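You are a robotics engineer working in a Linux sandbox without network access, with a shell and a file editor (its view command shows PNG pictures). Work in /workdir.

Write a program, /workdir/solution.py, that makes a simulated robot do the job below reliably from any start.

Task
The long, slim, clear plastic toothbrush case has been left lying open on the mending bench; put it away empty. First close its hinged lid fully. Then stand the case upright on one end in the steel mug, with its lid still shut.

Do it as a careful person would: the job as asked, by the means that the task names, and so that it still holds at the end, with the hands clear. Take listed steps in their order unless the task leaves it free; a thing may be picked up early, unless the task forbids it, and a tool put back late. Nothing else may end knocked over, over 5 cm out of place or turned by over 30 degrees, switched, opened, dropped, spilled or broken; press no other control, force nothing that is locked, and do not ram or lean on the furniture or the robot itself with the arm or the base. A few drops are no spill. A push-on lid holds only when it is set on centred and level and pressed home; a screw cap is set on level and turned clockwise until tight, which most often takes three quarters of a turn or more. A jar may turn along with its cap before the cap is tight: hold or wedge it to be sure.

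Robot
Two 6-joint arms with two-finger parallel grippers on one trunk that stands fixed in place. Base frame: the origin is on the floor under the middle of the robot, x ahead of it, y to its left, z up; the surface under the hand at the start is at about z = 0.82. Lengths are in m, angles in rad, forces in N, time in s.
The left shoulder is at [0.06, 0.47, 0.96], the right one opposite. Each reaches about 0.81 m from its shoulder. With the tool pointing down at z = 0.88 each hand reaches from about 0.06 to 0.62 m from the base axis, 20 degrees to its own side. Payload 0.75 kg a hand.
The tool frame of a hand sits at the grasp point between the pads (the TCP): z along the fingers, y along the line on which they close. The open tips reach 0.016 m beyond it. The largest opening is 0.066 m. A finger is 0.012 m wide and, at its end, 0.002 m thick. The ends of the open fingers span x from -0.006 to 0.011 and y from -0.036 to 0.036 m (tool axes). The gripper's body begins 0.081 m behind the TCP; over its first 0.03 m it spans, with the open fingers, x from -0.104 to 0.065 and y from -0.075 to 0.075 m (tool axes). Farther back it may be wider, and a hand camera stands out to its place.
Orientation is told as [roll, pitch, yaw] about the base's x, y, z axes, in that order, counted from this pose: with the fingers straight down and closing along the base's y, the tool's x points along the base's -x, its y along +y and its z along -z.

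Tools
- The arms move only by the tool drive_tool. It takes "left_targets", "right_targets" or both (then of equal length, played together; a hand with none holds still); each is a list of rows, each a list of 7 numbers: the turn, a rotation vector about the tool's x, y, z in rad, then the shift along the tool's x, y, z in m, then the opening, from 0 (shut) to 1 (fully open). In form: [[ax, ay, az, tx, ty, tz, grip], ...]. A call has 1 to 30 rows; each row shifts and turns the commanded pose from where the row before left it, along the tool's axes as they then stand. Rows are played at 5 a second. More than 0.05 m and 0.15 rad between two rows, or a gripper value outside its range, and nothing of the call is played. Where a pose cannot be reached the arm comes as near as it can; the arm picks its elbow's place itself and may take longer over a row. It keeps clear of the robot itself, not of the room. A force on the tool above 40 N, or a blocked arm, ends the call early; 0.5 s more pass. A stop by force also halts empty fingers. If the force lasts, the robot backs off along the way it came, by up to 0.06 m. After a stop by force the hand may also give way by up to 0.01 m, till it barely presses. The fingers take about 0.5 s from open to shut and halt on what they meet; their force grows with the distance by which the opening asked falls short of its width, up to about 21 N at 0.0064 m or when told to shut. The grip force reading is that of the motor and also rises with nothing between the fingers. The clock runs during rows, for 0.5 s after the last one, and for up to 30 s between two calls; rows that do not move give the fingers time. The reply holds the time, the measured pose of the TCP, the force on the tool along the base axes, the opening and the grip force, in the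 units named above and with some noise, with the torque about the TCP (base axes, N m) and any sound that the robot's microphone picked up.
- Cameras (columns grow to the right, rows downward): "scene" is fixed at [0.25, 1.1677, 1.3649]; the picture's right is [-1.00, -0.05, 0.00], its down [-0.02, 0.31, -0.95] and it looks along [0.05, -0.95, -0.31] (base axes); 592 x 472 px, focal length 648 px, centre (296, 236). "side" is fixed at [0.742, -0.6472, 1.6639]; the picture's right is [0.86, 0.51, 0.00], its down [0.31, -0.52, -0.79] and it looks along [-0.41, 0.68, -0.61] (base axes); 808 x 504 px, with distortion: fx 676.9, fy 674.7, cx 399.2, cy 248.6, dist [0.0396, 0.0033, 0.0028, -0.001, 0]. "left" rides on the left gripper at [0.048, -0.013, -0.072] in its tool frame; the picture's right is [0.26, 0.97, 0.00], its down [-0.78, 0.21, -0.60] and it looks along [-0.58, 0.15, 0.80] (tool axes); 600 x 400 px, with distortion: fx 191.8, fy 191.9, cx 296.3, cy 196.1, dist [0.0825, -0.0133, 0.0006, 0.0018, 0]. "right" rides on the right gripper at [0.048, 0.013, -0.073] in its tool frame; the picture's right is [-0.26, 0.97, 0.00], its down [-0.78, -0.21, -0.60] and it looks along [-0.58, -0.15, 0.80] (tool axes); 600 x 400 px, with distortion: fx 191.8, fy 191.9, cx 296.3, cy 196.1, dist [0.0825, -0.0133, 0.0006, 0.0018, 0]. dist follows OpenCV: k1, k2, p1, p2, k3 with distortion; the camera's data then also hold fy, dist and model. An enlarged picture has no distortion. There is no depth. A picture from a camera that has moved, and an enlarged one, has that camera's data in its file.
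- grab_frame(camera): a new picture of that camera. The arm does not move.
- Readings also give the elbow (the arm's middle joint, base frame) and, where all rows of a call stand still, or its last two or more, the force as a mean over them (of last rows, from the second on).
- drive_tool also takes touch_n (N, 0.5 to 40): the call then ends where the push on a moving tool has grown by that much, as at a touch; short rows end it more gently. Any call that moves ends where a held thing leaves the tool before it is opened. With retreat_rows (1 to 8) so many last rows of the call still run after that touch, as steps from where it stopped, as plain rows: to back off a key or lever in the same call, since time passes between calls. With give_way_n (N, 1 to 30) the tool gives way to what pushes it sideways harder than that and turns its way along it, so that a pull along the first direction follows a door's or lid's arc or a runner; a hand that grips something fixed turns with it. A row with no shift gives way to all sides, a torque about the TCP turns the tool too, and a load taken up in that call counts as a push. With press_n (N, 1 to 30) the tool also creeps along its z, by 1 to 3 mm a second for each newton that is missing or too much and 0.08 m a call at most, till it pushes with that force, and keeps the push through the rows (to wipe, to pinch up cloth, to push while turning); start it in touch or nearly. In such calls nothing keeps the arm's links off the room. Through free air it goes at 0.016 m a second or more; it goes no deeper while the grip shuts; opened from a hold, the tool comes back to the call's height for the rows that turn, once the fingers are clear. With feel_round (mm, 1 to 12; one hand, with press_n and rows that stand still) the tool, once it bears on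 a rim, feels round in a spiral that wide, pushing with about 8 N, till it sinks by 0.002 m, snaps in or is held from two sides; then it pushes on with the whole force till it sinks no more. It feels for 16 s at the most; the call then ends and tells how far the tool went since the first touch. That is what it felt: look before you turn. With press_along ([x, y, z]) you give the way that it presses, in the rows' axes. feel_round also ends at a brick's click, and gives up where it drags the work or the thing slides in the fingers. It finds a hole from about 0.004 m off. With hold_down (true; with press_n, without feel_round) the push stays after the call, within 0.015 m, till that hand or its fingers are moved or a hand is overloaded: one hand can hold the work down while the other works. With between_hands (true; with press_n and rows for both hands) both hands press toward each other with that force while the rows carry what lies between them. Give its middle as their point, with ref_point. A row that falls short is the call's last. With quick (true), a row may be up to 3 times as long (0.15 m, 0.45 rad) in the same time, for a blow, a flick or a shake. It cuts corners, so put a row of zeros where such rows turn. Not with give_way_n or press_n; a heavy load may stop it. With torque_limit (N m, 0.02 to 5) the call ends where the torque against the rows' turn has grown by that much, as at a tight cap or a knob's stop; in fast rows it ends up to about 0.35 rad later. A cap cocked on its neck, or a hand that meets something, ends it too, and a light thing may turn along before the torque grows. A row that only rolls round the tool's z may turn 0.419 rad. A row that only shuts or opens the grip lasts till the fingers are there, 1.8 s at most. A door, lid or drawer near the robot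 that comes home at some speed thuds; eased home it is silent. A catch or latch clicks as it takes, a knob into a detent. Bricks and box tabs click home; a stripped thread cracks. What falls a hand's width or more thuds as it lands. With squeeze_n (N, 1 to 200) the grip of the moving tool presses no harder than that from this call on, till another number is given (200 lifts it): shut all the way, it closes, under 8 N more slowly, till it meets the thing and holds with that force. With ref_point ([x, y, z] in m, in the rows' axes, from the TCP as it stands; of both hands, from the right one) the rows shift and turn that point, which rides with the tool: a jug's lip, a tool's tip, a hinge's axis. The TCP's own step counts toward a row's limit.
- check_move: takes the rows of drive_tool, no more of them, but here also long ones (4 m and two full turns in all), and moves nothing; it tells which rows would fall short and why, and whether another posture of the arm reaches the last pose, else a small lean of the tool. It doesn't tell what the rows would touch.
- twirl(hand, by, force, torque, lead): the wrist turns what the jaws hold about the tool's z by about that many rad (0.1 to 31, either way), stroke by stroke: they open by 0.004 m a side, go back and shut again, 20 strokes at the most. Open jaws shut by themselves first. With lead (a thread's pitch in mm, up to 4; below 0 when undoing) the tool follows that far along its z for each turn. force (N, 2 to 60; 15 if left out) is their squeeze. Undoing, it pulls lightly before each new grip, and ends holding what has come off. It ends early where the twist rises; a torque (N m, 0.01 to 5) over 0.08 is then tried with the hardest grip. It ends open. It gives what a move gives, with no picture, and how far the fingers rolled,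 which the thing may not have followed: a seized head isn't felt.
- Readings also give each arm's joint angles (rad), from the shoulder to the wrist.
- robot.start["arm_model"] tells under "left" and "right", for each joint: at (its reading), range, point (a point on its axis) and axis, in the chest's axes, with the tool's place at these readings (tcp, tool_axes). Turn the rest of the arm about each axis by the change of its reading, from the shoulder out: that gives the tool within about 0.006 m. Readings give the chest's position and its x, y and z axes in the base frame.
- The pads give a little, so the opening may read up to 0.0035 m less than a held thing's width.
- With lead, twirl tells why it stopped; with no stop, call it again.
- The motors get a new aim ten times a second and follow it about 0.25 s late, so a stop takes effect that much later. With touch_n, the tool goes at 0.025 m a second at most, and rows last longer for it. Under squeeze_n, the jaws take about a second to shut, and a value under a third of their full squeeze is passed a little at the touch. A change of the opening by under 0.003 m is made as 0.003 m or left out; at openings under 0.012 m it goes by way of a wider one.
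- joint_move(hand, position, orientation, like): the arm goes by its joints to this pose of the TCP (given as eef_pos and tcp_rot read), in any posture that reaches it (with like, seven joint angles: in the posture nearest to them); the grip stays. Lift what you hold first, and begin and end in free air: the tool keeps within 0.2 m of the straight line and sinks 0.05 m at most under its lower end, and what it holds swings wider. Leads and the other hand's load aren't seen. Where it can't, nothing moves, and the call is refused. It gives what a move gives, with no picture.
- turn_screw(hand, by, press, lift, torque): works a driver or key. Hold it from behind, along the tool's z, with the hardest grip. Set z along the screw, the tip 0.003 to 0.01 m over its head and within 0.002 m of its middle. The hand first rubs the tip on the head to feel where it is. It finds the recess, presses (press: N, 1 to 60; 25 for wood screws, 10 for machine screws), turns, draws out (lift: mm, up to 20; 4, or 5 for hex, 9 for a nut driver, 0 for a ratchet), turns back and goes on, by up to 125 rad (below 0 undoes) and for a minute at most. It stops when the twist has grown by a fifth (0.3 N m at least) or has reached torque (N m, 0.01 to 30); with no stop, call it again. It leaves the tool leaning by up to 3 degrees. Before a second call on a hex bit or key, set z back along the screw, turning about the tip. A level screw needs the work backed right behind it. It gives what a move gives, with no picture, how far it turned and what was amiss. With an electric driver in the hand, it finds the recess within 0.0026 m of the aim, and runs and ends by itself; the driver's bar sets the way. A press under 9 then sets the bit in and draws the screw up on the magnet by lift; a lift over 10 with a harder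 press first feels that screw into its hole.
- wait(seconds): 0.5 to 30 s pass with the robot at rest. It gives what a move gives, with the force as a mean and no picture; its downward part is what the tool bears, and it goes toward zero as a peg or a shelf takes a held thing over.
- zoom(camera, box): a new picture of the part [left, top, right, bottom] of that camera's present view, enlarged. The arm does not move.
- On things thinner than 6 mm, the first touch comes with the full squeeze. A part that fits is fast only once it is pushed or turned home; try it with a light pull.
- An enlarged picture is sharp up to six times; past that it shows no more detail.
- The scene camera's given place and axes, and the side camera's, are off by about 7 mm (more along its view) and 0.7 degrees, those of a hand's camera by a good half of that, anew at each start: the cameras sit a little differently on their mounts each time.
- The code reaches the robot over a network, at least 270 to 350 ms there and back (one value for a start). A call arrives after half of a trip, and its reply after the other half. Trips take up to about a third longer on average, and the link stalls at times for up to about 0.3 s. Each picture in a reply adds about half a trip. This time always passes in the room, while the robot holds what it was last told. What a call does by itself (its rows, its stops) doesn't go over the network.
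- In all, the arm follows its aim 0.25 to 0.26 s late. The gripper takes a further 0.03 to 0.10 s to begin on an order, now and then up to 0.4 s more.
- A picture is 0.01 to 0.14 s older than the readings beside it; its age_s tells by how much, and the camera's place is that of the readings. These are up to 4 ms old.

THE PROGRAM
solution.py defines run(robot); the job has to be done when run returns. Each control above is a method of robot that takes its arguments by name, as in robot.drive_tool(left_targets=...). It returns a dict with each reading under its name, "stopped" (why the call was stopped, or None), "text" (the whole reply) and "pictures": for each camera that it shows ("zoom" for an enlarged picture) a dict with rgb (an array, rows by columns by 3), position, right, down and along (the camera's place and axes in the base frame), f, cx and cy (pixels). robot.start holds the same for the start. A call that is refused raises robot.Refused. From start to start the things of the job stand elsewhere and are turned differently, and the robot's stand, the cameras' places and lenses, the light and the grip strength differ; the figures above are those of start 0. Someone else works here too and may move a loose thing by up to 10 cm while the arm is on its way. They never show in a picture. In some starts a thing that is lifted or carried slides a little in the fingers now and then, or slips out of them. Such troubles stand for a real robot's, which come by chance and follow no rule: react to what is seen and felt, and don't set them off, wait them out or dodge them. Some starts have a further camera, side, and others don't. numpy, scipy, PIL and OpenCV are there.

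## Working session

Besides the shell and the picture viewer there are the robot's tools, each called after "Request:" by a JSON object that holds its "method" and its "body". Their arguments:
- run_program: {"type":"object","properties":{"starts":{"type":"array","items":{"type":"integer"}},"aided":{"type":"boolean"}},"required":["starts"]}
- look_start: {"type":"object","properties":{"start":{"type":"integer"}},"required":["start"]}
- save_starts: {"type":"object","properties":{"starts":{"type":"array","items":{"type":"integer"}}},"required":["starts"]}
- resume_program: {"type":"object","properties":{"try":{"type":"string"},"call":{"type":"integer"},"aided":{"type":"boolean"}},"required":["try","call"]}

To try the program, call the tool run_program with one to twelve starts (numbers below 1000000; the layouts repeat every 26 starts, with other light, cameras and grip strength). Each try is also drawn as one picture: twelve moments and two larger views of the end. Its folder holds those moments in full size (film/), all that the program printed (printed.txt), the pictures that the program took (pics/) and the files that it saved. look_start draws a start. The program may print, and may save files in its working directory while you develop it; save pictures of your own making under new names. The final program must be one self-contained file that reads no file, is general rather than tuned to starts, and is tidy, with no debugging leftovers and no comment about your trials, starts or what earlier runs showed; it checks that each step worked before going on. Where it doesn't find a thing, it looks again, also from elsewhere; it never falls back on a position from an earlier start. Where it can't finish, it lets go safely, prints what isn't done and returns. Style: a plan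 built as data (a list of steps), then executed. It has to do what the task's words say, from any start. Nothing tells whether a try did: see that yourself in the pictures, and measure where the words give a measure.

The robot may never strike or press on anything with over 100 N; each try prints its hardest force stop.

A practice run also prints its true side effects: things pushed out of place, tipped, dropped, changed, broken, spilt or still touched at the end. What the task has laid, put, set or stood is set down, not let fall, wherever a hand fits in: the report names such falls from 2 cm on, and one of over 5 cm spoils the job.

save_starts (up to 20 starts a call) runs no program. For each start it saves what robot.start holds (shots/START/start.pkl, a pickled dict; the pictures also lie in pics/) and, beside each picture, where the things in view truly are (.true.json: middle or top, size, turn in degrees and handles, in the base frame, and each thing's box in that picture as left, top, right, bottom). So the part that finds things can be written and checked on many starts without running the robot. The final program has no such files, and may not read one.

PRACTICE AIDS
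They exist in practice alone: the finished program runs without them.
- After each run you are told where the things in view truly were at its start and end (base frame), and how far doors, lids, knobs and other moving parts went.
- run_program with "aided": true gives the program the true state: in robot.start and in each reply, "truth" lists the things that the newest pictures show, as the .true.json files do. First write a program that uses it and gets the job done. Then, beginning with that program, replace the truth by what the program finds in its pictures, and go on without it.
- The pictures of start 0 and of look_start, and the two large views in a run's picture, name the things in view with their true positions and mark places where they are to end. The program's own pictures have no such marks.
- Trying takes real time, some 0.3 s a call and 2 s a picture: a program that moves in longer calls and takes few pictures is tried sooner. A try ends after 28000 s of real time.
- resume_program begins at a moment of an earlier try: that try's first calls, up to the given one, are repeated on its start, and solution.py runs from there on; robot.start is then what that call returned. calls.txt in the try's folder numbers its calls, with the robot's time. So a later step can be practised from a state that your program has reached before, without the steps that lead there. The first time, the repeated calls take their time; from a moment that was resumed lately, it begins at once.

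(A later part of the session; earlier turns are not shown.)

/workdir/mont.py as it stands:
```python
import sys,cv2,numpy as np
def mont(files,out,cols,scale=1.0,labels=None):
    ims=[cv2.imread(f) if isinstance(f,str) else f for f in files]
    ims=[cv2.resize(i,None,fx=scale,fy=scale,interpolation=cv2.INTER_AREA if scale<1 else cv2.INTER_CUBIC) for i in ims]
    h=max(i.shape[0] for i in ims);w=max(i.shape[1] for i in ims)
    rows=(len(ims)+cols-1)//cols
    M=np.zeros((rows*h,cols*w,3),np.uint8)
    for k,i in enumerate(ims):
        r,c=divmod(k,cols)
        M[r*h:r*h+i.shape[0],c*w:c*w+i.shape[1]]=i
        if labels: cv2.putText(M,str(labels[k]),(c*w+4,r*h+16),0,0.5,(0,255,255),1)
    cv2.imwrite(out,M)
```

```bash
cd /workdir; for s in 13 11 9; do cut -c1-200 runs/010_start$s/trace.txt; echo; done
```

```text
jump rel [-679 -289 268] err [-1 3 -1][-0 -0 0] F [-1 7 7] T 0.25 w 0.0661 | [0.382, -0.216, 0.831] -99.0 tilt 0 lid 110.0  
jump rel [2 39 94] err [2 1 -1][-0 -0 -1] F [-3 4 5] T -0.19 w 0.0661 | [0.382, -0.216, 0.831] -99.0 tilt 0 lid 110.0  
line rel [-0 28 42] err [-0 -1 1][0 0 -0] F [-2 4 6] T -0.25 w 0.0661 | [0.382, -0.216, 0.831] -99.0 tilt 0 lid 110.0  
grip rel [-0 36 40] err  F [-1 2 5] T -0.21 w 0.009 | [0.374, -0.215, 0.831] -98.0 tilt 1 lid 110.0  
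0 rel [0 32 42] err [0 1 2][0 0 0] F [-10 14 1] T -0.30 w 0.0088 | [0.373, -0.215, 0.831] -98.0 tilt 0 lid 103.3  
10 rel [0 26 44] err [-0 2 2][0 0 0] F [-11 12 1] T -0.27 w 0.0086 | [0.371, -0.214, 0.831] -98.0 tilt 0 lid 93.5  
20 rel [1 19 45] err [-0 1 3][0 1 -0] F [-12 9 2] T -0.20 w 0.0086 | [0.369, -0.213, 0.831] -98.0 tilt 0 lid 83.4  
30 rel [1 12 44] err [-1 1 2][0 0 -0] F [-12 8 1] T -0.03 w 0.0086 | [0.368, -0.212, 0.831] -98.0 tilt 0 lid 73.3  
40 rel [2 7 43] err [-0 1 2][-0 0 -0] F [-4 3 6] T -0.18 w 0.0086 | [0.366, -0.211, 0.831] -98.0 tilt 0 lid 63.2  
50 rel [2 1 40] err [0 1 1][-0 0 -0] F [-2 4 8] T -0.20 w 0.0086 | [0.365, -0.211, 0.831] -98.0 tilt 0 lid 53.3  
line rel [3 1 39] err [1 -1 -1][0 0 -1] F [-2 3 -6] T -0.13 w 0.0088 | [0.363, -0.211, 0.831] -98.0 tilt 0 lid 53.0  
grip rel [3 1 40] err  F [-3 0 0] T -0.05 w 0.0266 | [0.363, -0.211, 0.831] -98.0 tilt 0 lid 52.7  
out rel [2 -22 59] err [0 -1 -2][-0 -0 -0] F [-12 5 -7] T -0.14 w 0.0266 | [0.363, -0.211, 0.831] -98.0 tilt 0 lid 52.7  
up rel [0 0 75] err [-2 -2 -2][-1 0 -0] F [0 -3 -8] T 0.23 w 0.0 | [0.363, -0.211, 0.831] -98.0 tilt 0 lid 52.7  
in rel [-0 15 57] err [-3 -1 -0][0 1 -0] F [7 -5 4] T 0.12 w 0.0 | [0.363, -0.211, 0.831] -98.0 tilt 0 lid 52.7  
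arc35 rel [1 6 49] err [-1 -0 -1][0 0 -0] F [-3 3 6] T -0.28 w 0.0 | [0.363, -0.211, 0.831] -98.0 tilt 0 lid 46.9  
arc46 rel [-1 -3 48] err [-1 -1 -2][-0 0 -0] F [1 -2 -8] T 0.22 w 0.0 | [0.365, -0.213, 0.831] -99.0 tilt 0 lid 35.5  
arc57 rel [-1 -9 48] err [-1 -1 -1][-0 -0 0] F [2 -3 -8] T 0.19 w 0.0 | [0.366, -0.213, 0.831] -99.0 tilt 0 lid 32.6  
arc68 rel [-1 -13 45] err [-1 -0 -1][-0 0 0] F [2 -2 -8] T 0.17 w 0.0 | [0.365, -0.213, 0.831] -99.0 tilt 0 lid 21.9  
arc79 rel [-0 -18 42] err [-1 -1 -1][-0 -0 0] F [1 -3 -8] T 0.16 w 0.0 | [0.365, -0.213, 0.831] -99.0 tilt 0 lid 9.9  
arc90 rel [-1 -20 39] err [-2 0 1][0 0 0] F [2 -2 -4] T 0.14 w 0.0 | [0.364, -0.213, 0.832] -99.0 tilt 2 lid 4.9  
press rel [-1 -19 40] err [-3 1 4][0 1 0] F [-2 -1 11] T 0.02 w 0.0 | [0.364, -0.212, 0.831] -99.0 tilt 0 lid 5.0  
press rel [-2 -20 38] err [-2 1 5][0 1 0] F [-5 -1 12] T 0.01 w 0.0 | [0.365, -0.213, 0.831] -99.0 tilt 0 lid 1.3  
press rel [-2 -20 37] err [-3 1 7][1 1 0] F [6 -5 15] T -0.03 w 0.0 | [0.365, -0.213, 0.831] -99.0 tilt 0 lid -0.0  ['heard: click']
press rel [-2 -21 37] err [-3 2 10][1 1 0] F [5 -7 20] T 0.04 w 0.0 | [0.366, -0.213, 0.831] -99.0 tilt 0 lid -0.0  
press rel [-2 -21 37] err [-3 2 13][1 1 0] F [3 -6 25] T 0.09 w 0.0 | [0.367, -0.212, 0.831] -99.0 tilt 0 lid -0.0  
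press rel [-2 -21 37] err [-4 3 16][1 1 0] F [3 -6 28] T 0.13 w 0.0 | [0.368, -0.212, 0.831] -99.0 tilt 0 lid -0.0  
press rel [-2 -21 37] err [-5 4 19][2 1 0] F [3 -7 31] T 0.17 w 0.0 | [0.369, -0.211, 0.831] -99.0 tilt 0 lid -0.0  
off rel [1 -23 68] err [1 -1 -0][-0 -0 -0] F [2 -1 -10] T 0.04 w 0.0 | [0.366, -0.214, 0.831] -99.0 tilt 0 lid -0.0  

jump rel [782 14 268] err [-1 -2 -1][1 -0 0] F [-2 -8 9] T 0.39 w 0.0659 | [0.392, -0.259, 0.831] 103.0 tilt 0 lid 110.0  
jump rel [-4 38 95] err [-2 -0 1][0 0 -0] F [-0 -2 8] T 0.27 w 0.0659 | [0.392, -0.259, 0.831] 103.0 tilt 0 lid 110.0  
line rel [-4 29 42] err [-1 -0 1][0 -0 -0] F [1 -2 6] T 0.28 w 0.0659 | [0.392, -0.259, 0.831] 103.0 tilt 0 lid 110.0  
grip rel [-4 36 40] err  F [1 -3 8] T 0.29 w 0.0094 | [0.399, -0.257, 0.831] 103.0 tilt 0 lid 110.0  
0 rel [-5 30 42] err [-0 -1 2][-0 -0 -0] F [-3 13 2] T -0.33 w 0.0094 | [0.402, -0.255, 0.831] 103.0 tilt 0 lid 101.1  
10 rel [-6 26 43] err [0 -1 2][-0 -0 0] F [-2 14 0] T -0.34 w 0.0094 | [0.405, -0.253, 0.831] 103.0 tilt 0 lid 91.4  
20 rel [-6 20 44] err [-0 -0 2][-0 -0 -0] F [-3 16 1] T -0.31 w 0.0094 | [0.407, -0.253, 0.831] 103.0 tilt 0 lid 82.1  
30 rel [-5 15 44] err [0 -1 2][-0 0 -0] F [-2 17 1] T -0.35 w 0.0094 | [0.41, -0.252, 0.831] 104.0 tilt 0 lid 72.5  
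40 rel [-5 9 43] err [-0 -0 2][-1 0 -0] F [-2 20 1] T -0.33 w 0.0094 | [0.411, -0.252, 0.831] 104.0 tilt 0 lid 62.8  
50 rel [-5 4 40] err [-1 -1 1][-1 0 -0] F [-3 24 3] T -0.33 w 0.0094 | [0.413, -0.252, 0.831] 104.0 tilt 0 lid 52.8  
line rel [-5 4 40] err [-0 -1 2][-0 0 -0] F [-2 13 -4] T -0.36 w 0.0094 | [0.414, -0.252, 0.833] 104.0 tilt 0 lid 52.7  
grip rel [-5 3 43] err  F [-1 1 -1] T -0.20 w 0.0261 | [0.413, -0.252, 0.831] 104.0 tilt 0 lid 52.7  
out rel [-5 -18 63] err [0 -0 1][-0 0 -0] F [-4 29 0] T -0.32 w 0.0261 | [0.413, -0.252, 0.831] 104.0 tilt 0 lid 52.7  
up rel [-4 4 73] err [0 -1 -3][0 1 -0] F [4 -28 -3] T 0.30 w 0.0 | [0.413, -0.252, 0.831] 104.0 tilt 0 lid 52.7  
in rel [-5 18 55] err [-0 -1 -2][0 1 -0] F [4 -26 -5] T 0.35 w 0.0 | [0.413, -0.252, 0.831] 104.0 tilt 0 lid 52.7  
arc35 rel [-6 8 52] err [-1 -2 2][-0 0 0] F [-3 24 1] T -0.33 w 0.0 | [0.413, -0.252, 0.831] 104.0 tilt 0 lid 49.7  
arc46 rel [-7 5 47] err [-1 -1 -3][0 0 -0] F [3 -25 -4] T 0.30 w 0.0 | [0.415, -0.251, 0.831] 104.0 tilt 0 lid 27.4  
arc57 rel [-6 -1 46] err [-1 -0 -2][0 0 -0] F [3 -26 -5] T 0.34 w 0.0 | [0.415, -0.251, 0.831] 104.0 tilt 0 lid 27.4  
arc68 rel [-6 -6 44] err [-0 0 -2][0 0 0] F [4 -26 -4] T 0.30 w 0.0 | [0.415, -0.251, 0.831] 104.0 tilt 0 lid 21.7  
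arc79 rel [-6 -10 41] err [-0 0 -2][0 0 -0] F [3 -24 -3] T 0.33 w 0.0 | [0.415, -0.251, 0.831] 104.0 tilt 0 lid 8.0  
arc90 rel [-6 -10 40] err [-0 0 1][-0 0 0] F [2 -22 0] T 0.35 w 0.0 | [0.419, -0.25, 0.831] 105.0 tilt 0 lid 5.3  
press rel [-6 -10 39] err [-0 -1 3][-0 -0 0] F [0 -15 12] T 0.42 w 0.0 | [0.419, -0.25, 0.831] 105.0 tilt 0 lid 2.8  
press rel [-6 -11 39] err [-0 -1 6][-1 0 -0] F [-1 -1 13] T 0.41 w 0.0 | [0.419, -0.25, 0.831] 105.0 tilt 0 lid 2.0  
press rel [-6 -11 38] err [-0 -1 8][-1 0 0] F [0 -0 14] T 0.50 w 0.0 | [0.419, -0.25, 0.831] 105.0 tilt 0 lid -0.0  ['heard: click']
press rel [-6 -11 38] err [-0 -1 11][-1 0 0] F [-2 -4 19] T 0.57 w 0.0 | [0.419, -0.25, 0.831] 105.0 tilt 0 lid -0.0  
press rel [-6 -11 38] err [0 -2 14][-1 -0 -0] F [1 -13 25] T 0.68 w 0.0 | [0.419, -0.25, 0.831] 105.0 tilt 0 lid -0.0  
press rel [-6 -11 38] err [1 -2 17][-1 -0 -0] F [-0 -11 28] T 0.71 w 0.0 | [0.419, -0.249, 0.831] 105.0 tilt 0 lid -0.0  
press rel [-6 -12 38] err [1 -2 20][-1 -0 -0] F [-0 -2 31] T 0.76 w 0.0 | [0.419, -0.249, 0.831] 105.0 tilt 0 lid -0.0  
off rel [-6 -9 67] err [1 -0 -2][0 0 0] F [-1 1 -8] T -0.31 w 0.0 | [0.42, -0.249, 0.831] 105.0 tilt 0 lid -0.0  

jump rel [30 763 268] err [2 -1 -1][-0 1 0] F [7 -3 10] T -0.06 w 0.066 | [0.434, -0.227, 0.831] 20.0 tilt 0 lid 110.0  
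jump rel [-1 37 94] err [-1 -1 -1][-0 0 -1] F [1 0 4] T -0.02 w 0.066 | [0.434, -0.227, 0.831] 20.0 tilt 0 lid 110.0  
line rel [-47 19 33] err [-1 0 1][-0 0 0] F [1 0 6] T 0.13 w 0.066 | [0.47, -0.18, 0.841] 46.0 tilt 56 lid 110.0  
grip rel [-58 -5 36] err  F [4 -2 13] T -0.20 w 0.0012 | [0.476, -0.173, 0.841] 31.0 tilt 55 lid 110.0  
0 rel [-58 -3 37] err [3 -1 7][-10 1 0] F [-4 -1 0] T 0.18 w 0.0 | [0.477, -0.174, 0.841] 31.0 tilt 54 lid 110.0 stopped in row 1 (right hand): the held thing left the tool; the commanded pose is now 
10 rel [-58 -9 37] err [3 -0 4][-11 2 0] F [16 1 1] T -0.17 w 0.0 | [0.478, -0.176, 0.84] 31.0 tilt 46 lid 110.0  
20 rel [-59 -19 34] err [1 -1 -1][-11 3 0] F [13 1 -2] T -0.10 w 0.0 | [0.475, -0.176, 0.839] 31.0 tilt 30 lid 110.0  
30 rel [-63 -36 30] err [-0 -2 -2][-10 3 0] F [7 -0 -1] T -0.20 w 0.0 | [0.471, -0.169, 0.841] 31.0 tilt 55 lid 110.0  
40 rel [-63 -43 38] err [1 -2 7][-11 2 -0] F [1 0 4] T -0.31 w 0.0 | [0.471, -0.169, 0.841] 31.0 tilt 55 lid 110.0  
50 rel [-63 -50 38] err [2 -2 9][-11 2 0] F [-13 5 1] T -0.32 w 0.0 | [0.471, -0.169, 0.841] 31.0 tilt 55 lid 110.0  
line rel [-62 -50 39] err [3 -1 8][-11 2 0] F [-2 0 -7] T 0.00 w 0.0 | [0.471, -0.169, 0.841] 31.0 tilt 55 lid 110.0  
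grip rel [-62 -49 39] err  F [-7 3 -1] T -0.26 w 0.026 | [0.471, -0.169, 0.841] 31.0 tilt 55 lid 110.0  
out rel [-65 -66 61] err [4 4 9][-11 3 1] F [1 1 -8] T -0.09 w 0.026 | [0.471, -0.169, 0.841] 31.0 tilt 55 lid 110.0  
up rel [-63 -41 69] err [2 7 3][-11 2 0] F [15 -6 -4] T 0.05 w 0.0 | [0.471, -0.169, 0.841] 31.0 tilt 55 lid 110.0  
in rel [-60 -33 52] err [2 1 5][-10 2 0] F [2 -1 5] T 0.09 w 0.0 | [0.471, -0.169, 0.841] 31.0 tilt 55 lid 110.0  
arc35 rel [-62 -43 48] err [2 0 7][-11 2 0] F [-8 3 3] T -0.11 w 0.0 | [0.471, -0.169, 0.841] 31.0 tilt 55 lid 110.0  
arc46 rel [-62 -47 45] err [3 2 5][-11 2 1] F [1 -1 -9] T 0.31 w 0.0 | [0.471, -0.169, 0.841] 31.0 tilt 55 lid 110.0  
arc57 rel [-63 -53 45] err [3 2 6][-11 2 1] F [2 -2 -7] T 0.19 w 0.0 | [0.471, -0.169, 0.841] 31.0 tilt 55 lid 110.0  
arc68 rel [-64 -58 44] err [4 3 8][-11 2 1] F [1 -1 -8] T 0.26 w 0.0 | [0.471, -0.169, 0.841] 31.0 tilt 55 lid 110.0  
arc79 rel [-65 -64 41] err [3 1 8][-11 2 1] F [1 -1 -7] T 0.24 w 0.0 | [0.471, -0.169, 0.841] 31.0 tilt 55 lid 110.0  
arc90 rel [-64 -68 37] err [4 1 9][-11 2 1] F [8 -3 -5] T 0.21 w 0.0 | [0.471, -0.169, 0.841] 31.0 tilt 55 lid 110.0  
press rel [-68 -68 35] err [1 0 9][-11 3 1] F [4 -0 4] T 0.00 w 0.0 | [0.471, -0.169, 0.841] 31.0 tilt 55 lid 110.0  
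press rel [-68 -68 34] err [1 1 11][-10 2 0] F [2 -0 6] T 0.07 w 0.0 | [0.471, -0.169, 0.841] 31.0 tilt 55 lid 110.0  
press rel [-68 -69 31] err [1 -0 11][-10 2 0] F [3 -0 6] T -0.01 w 0.0 | [0.471, -0.169, 0.841] 31.0 tilt 55 lid 110.0  
press rel [-68 -69 28] err [1 -0 11][-10 2 0] F [2 0 7] T 0.06 w 0.0 | [0.471, -0.169, 0.841] 31.0 tilt 55 lid 110.0  
press rel [-68 -70 25] err [1 -1 11][-10 2 0] F [-3 1 4] T 0.01 w 0.0 | [0.471, -0.169, 0.841] 31.0 tilt 55 lid 110.0  
press rel [-68 -70 23] err [1 -2 12][-10 2 0] F [-1 0 5] T 0.01 w 0.0 | [0.471, -0.169, 0.841] 31.0 tilt 55 lid 110.0  
press rel [-68 -72 21] err [1 -3 13][-10 2 0] F [2 -1 5] T 0.04 w 0.0 | [0.471, -0.169, 0.841] 31.0 tilt 55 lid 110.0  
off rel [-65 -62 67] err [4 6 9][-11 3 1] F [1 -1 -8] T -0.05 w 0.0 | [0.471, -0.169, 0.841] 31.0 tilt 55 lid 110.0  
```

View /workdir/runs/010_start9/film.png

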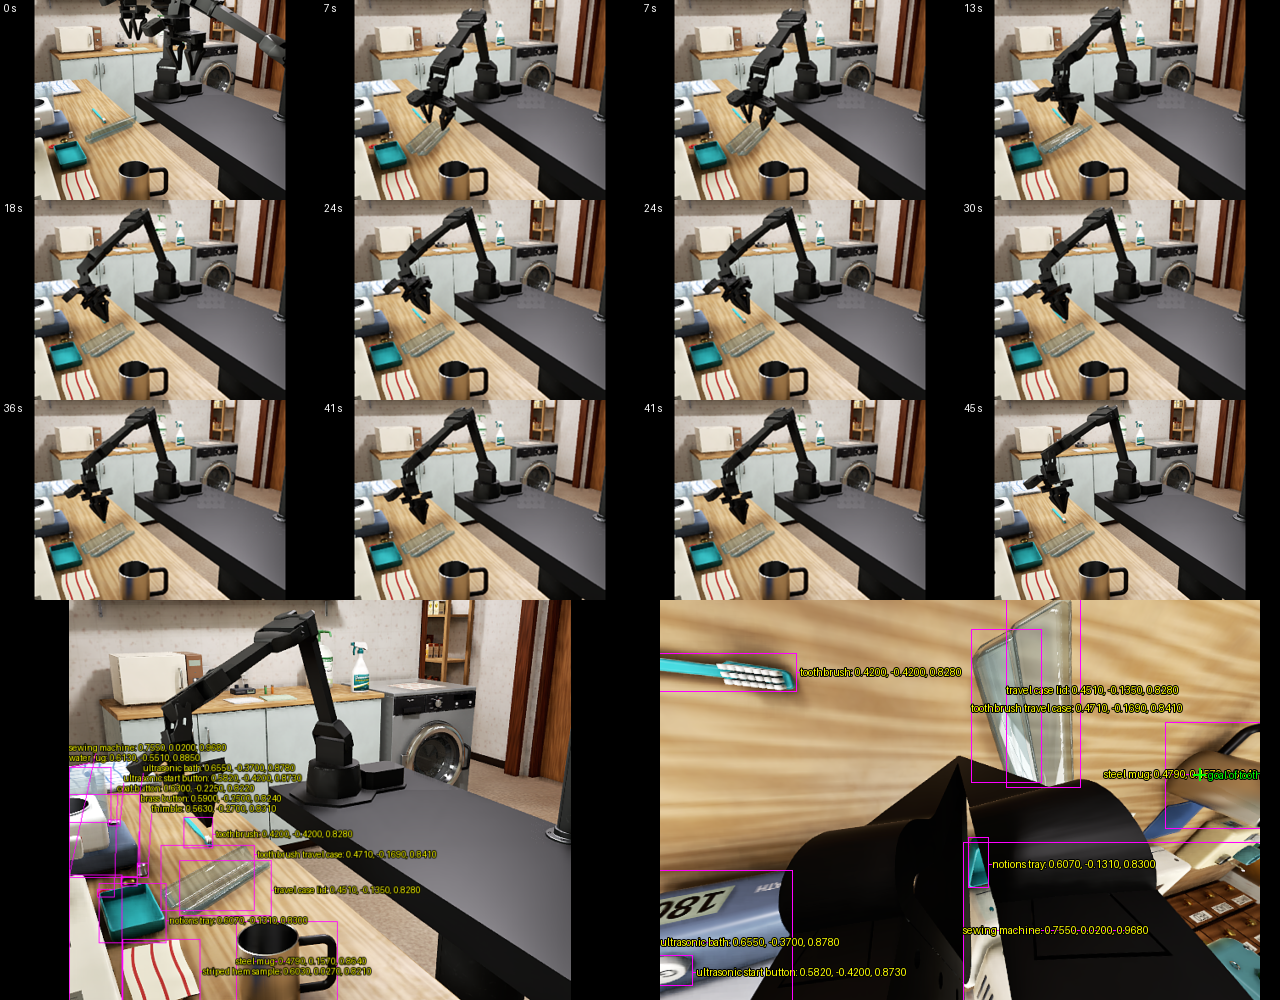

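```bash
cd /workdir; cat runs/010_start9/calls.txt | head -8 | cut -c1-220; head -5 runs/009_start9/calls.txt | cut -c1-220; python3 -c "
import pickle
L=pickle.load(open('runs/010_start9/log.pkl','rb'))
for cam,box,q,r in L[:1]:
    print(cam,q['time'] if 'time' in q else None,r['time'],[ (t['name'],t['centre'],t.get('yaw'),t.get('tilt')) for t in q['truth'] if 'case' in t['name']])
    print([ (t['name'],t['centre'],t.get('yaw'),t.get('tilt')) for t in r['truth'] if 'case' in t['name']])
"; python3 -c "
from mont import mont
import glob
f=[x for s in (9,13,11) for x in sorted(glob.glob('runs/010_start%d/pics/*right.png'%s))[1:]]
mont(f,'v/a.png',3,0.8,[x[9:] for x in f])
"
```

```text
1 2.9 s joint_move
2 4.5 s joint_move
3 4.9 s grab_frame
4 6.5 s drive_tool
5 8.0 s drive_tool
6 9.3 s drive_tool
7 10.9 s drive_tool
8 12.6 s drive_tool
1 2.9 s joint_move
2 4.5 s joint_move
3 6.2 s drive_tool
4 7.2 s drive_tool
5 8.2 s drive_tool
right None 4.5 [('travel case lid', [0.423, -0.196, 0.856], None, None), ('toothbrush travel case', [0.434, -0.227, 0.831], 20.0, 0)]
[('travel case lid', [0.423, -0.196, 0.856], None, None), ('toothbrush travel case', [0.434, -0.227, 0.831], 20.0, 0)]
```

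View /workdir/v/a.png

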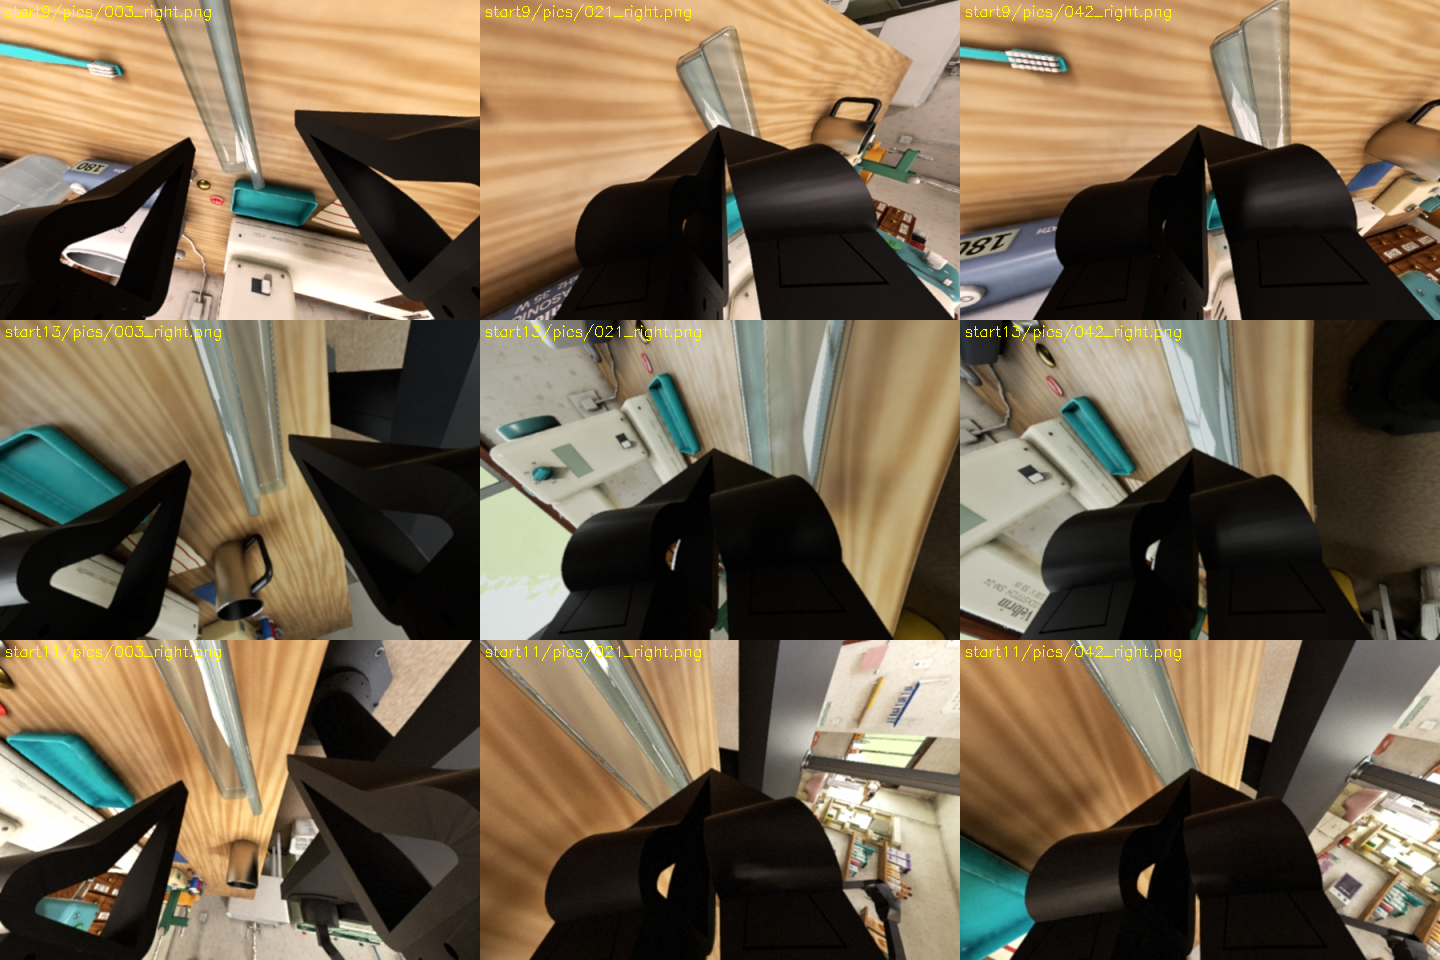

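```bash
cd /workdir; grep -h stopped runs/010_start9/trace.txt | cut -c130-; python3 -c "
import pickle,numpy as np
st=pickle.load(open('shots/0/start.pkl','rb'))
print(st['arm_model']['left']['range']);print(st['arm_model']['right']['range']);print(st.keys())
L=pickle.load(open('runs/010_start11/log.pkl','rb'))
for cam,box,q,r in L: 
    p=list(q['pictures'].values())[0];print(cam,box,p['rgb'].shape,{k:v for k,v in p.items() if k in('f','cx','cy','age_s')})
print(L[-1][3]['text']);print(L[-1][3].keys())
"; grep -rh "stopped" runs/*/trace.txt runs/*/printed.txt | cut -c100-400 | sort | uniq | head
```

```text
 (right hand): the held thing left the tool; the commanded pose is now the measured one ['stopped in row 1 (right hand): the held thing left the tool; the commanded pose is now the measured one']
[[-3.05433, 3.05433], [-1.81514, 1.22173], [0.0, 0.0], [0.03491, 3.10669], [-3.05433, 3.05433], [-1.8326, 2.19911], [-3.05433, 3.05433]]
[[-3.05433, 3.05433], [-1.81514, 1.22173], [0.0, 0.0], [0.03491, 3.10669], [-3.05433, 3.05433], [-1.8326, 2.19911], [-3.05433, 3.05433]]
dict_keys(['stopped', 'text', 'time', 'left_eef_pos', 'left_tcp_rot', 'left_contact_force', 'left_torque', 'left_grip_width', 'left_finger_force', 'left_joint angles', 'left_elbow', 'right_eef_pos', 'right_tcp_rot', 'right_contact_force', 'right_torque', 'right_grip_width', 'right_finger_force', 'right_joint angles', 'right_elbow', 'chest position', 'chest axes', 'pictures', 'arm_model'])
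right None (400, 600, 3) {'f': 191.8, 'cx': 296.3, 'cy': 196.1, 'age_s': 0.018}
scene [41, 272, 177, 374] (472, 592, 3) {'f': 2733.0, 'cx': 1110.0, 'cy': -142.7, 'age_s': 0.068}
right None (400, 600, 3) {'f': 191.8, 'cx': 296.3, 'cy': 196.1, 'age_s': 0.037}
scene [33, 274, 170, 377] (472, 592, 3) {'f': 2713.1, 'cx': 1136.5, 'cy': -150.7, 'age_s': 0.094}
scene [33, 274, 170, 377] (472, 592, 3) {'f': 2713.1, 'cx': 1136.5, 'cy': -150.7, 'age_s': 0.083}
right None (400, 600, 3) {'f': 191.8, 'cx': 296.3, 'cy': 196.1, 'age_s': 0.023}
time: 44.3
left_eef_pos: [0.2001, 0.4997, 1.0978]
left_tcp_rot: [-0.003, 0.012, 0.002]
left_contact_force: [2.1, 0.8, 0.3]
left_torque: [0.03, -0.01, 0.04]
left_grip_width: 0.0659
left_finger_force: 0.1
left_joint angles: [-0.211, -0.693, 0.0, 2.033, 0.002, 1.815, -0.209]
left_elbow: [-0.083, 0.439, 1.2292]
right_eef_pos: [0.4301, -0.2523, 0.8978]
right_tcp_rot: [0.532, -0.145, 1.714]
right_contact_force: [-0.7, -0.8, -8.5]
right_torque: [0.03, -0.31, -0.01]
right_grip_width: 0.0
right_finger_force: 20.0
right_joint angles: [0.412, 0.663, 0.0, 1.216, 0.262, 1.745, -1.36]
right_elbow: [0.2719, -0.377, 1.16]
right joints allow a turn about the tool's z of: [4.363, -1.571]
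chest position: [0.0, 0.0, 0.96]
chest axes: [[1.0, 0.0, 0.0], [0.0, 1.0, 0.0], [0.0, 0.0, 1.0]]
dict_keys(['stopped', 'text', 'time', 'left_eef_pos', 'left_tcp_rot', 'left_contact_force', 'left_torque', 'left_grip_width', 'left_finger_force', 'left_joint angles', 'left_elbow', 'right_eef_pos', 'right_tcp_rot', 'right_contact_force', 'right_torque', 'right_grip_width', 'right_finger_force', 'right_joint angles', 'right_elbow', "right joints allow a turn about the tool's z of", 'chest position', 'chest axes', 'truth', 'pictures'])

 54 lid 110.0 stopped in row 1 (right hand): the held thing left the tool; the commanded pose is now the measured one ['stopped in row 1 (right hand): the held thing left the tool; the commanded pose is now the measured one']
(396, 600, 3)}
(472, 592, 3)}
(507, 808, 3)}
```

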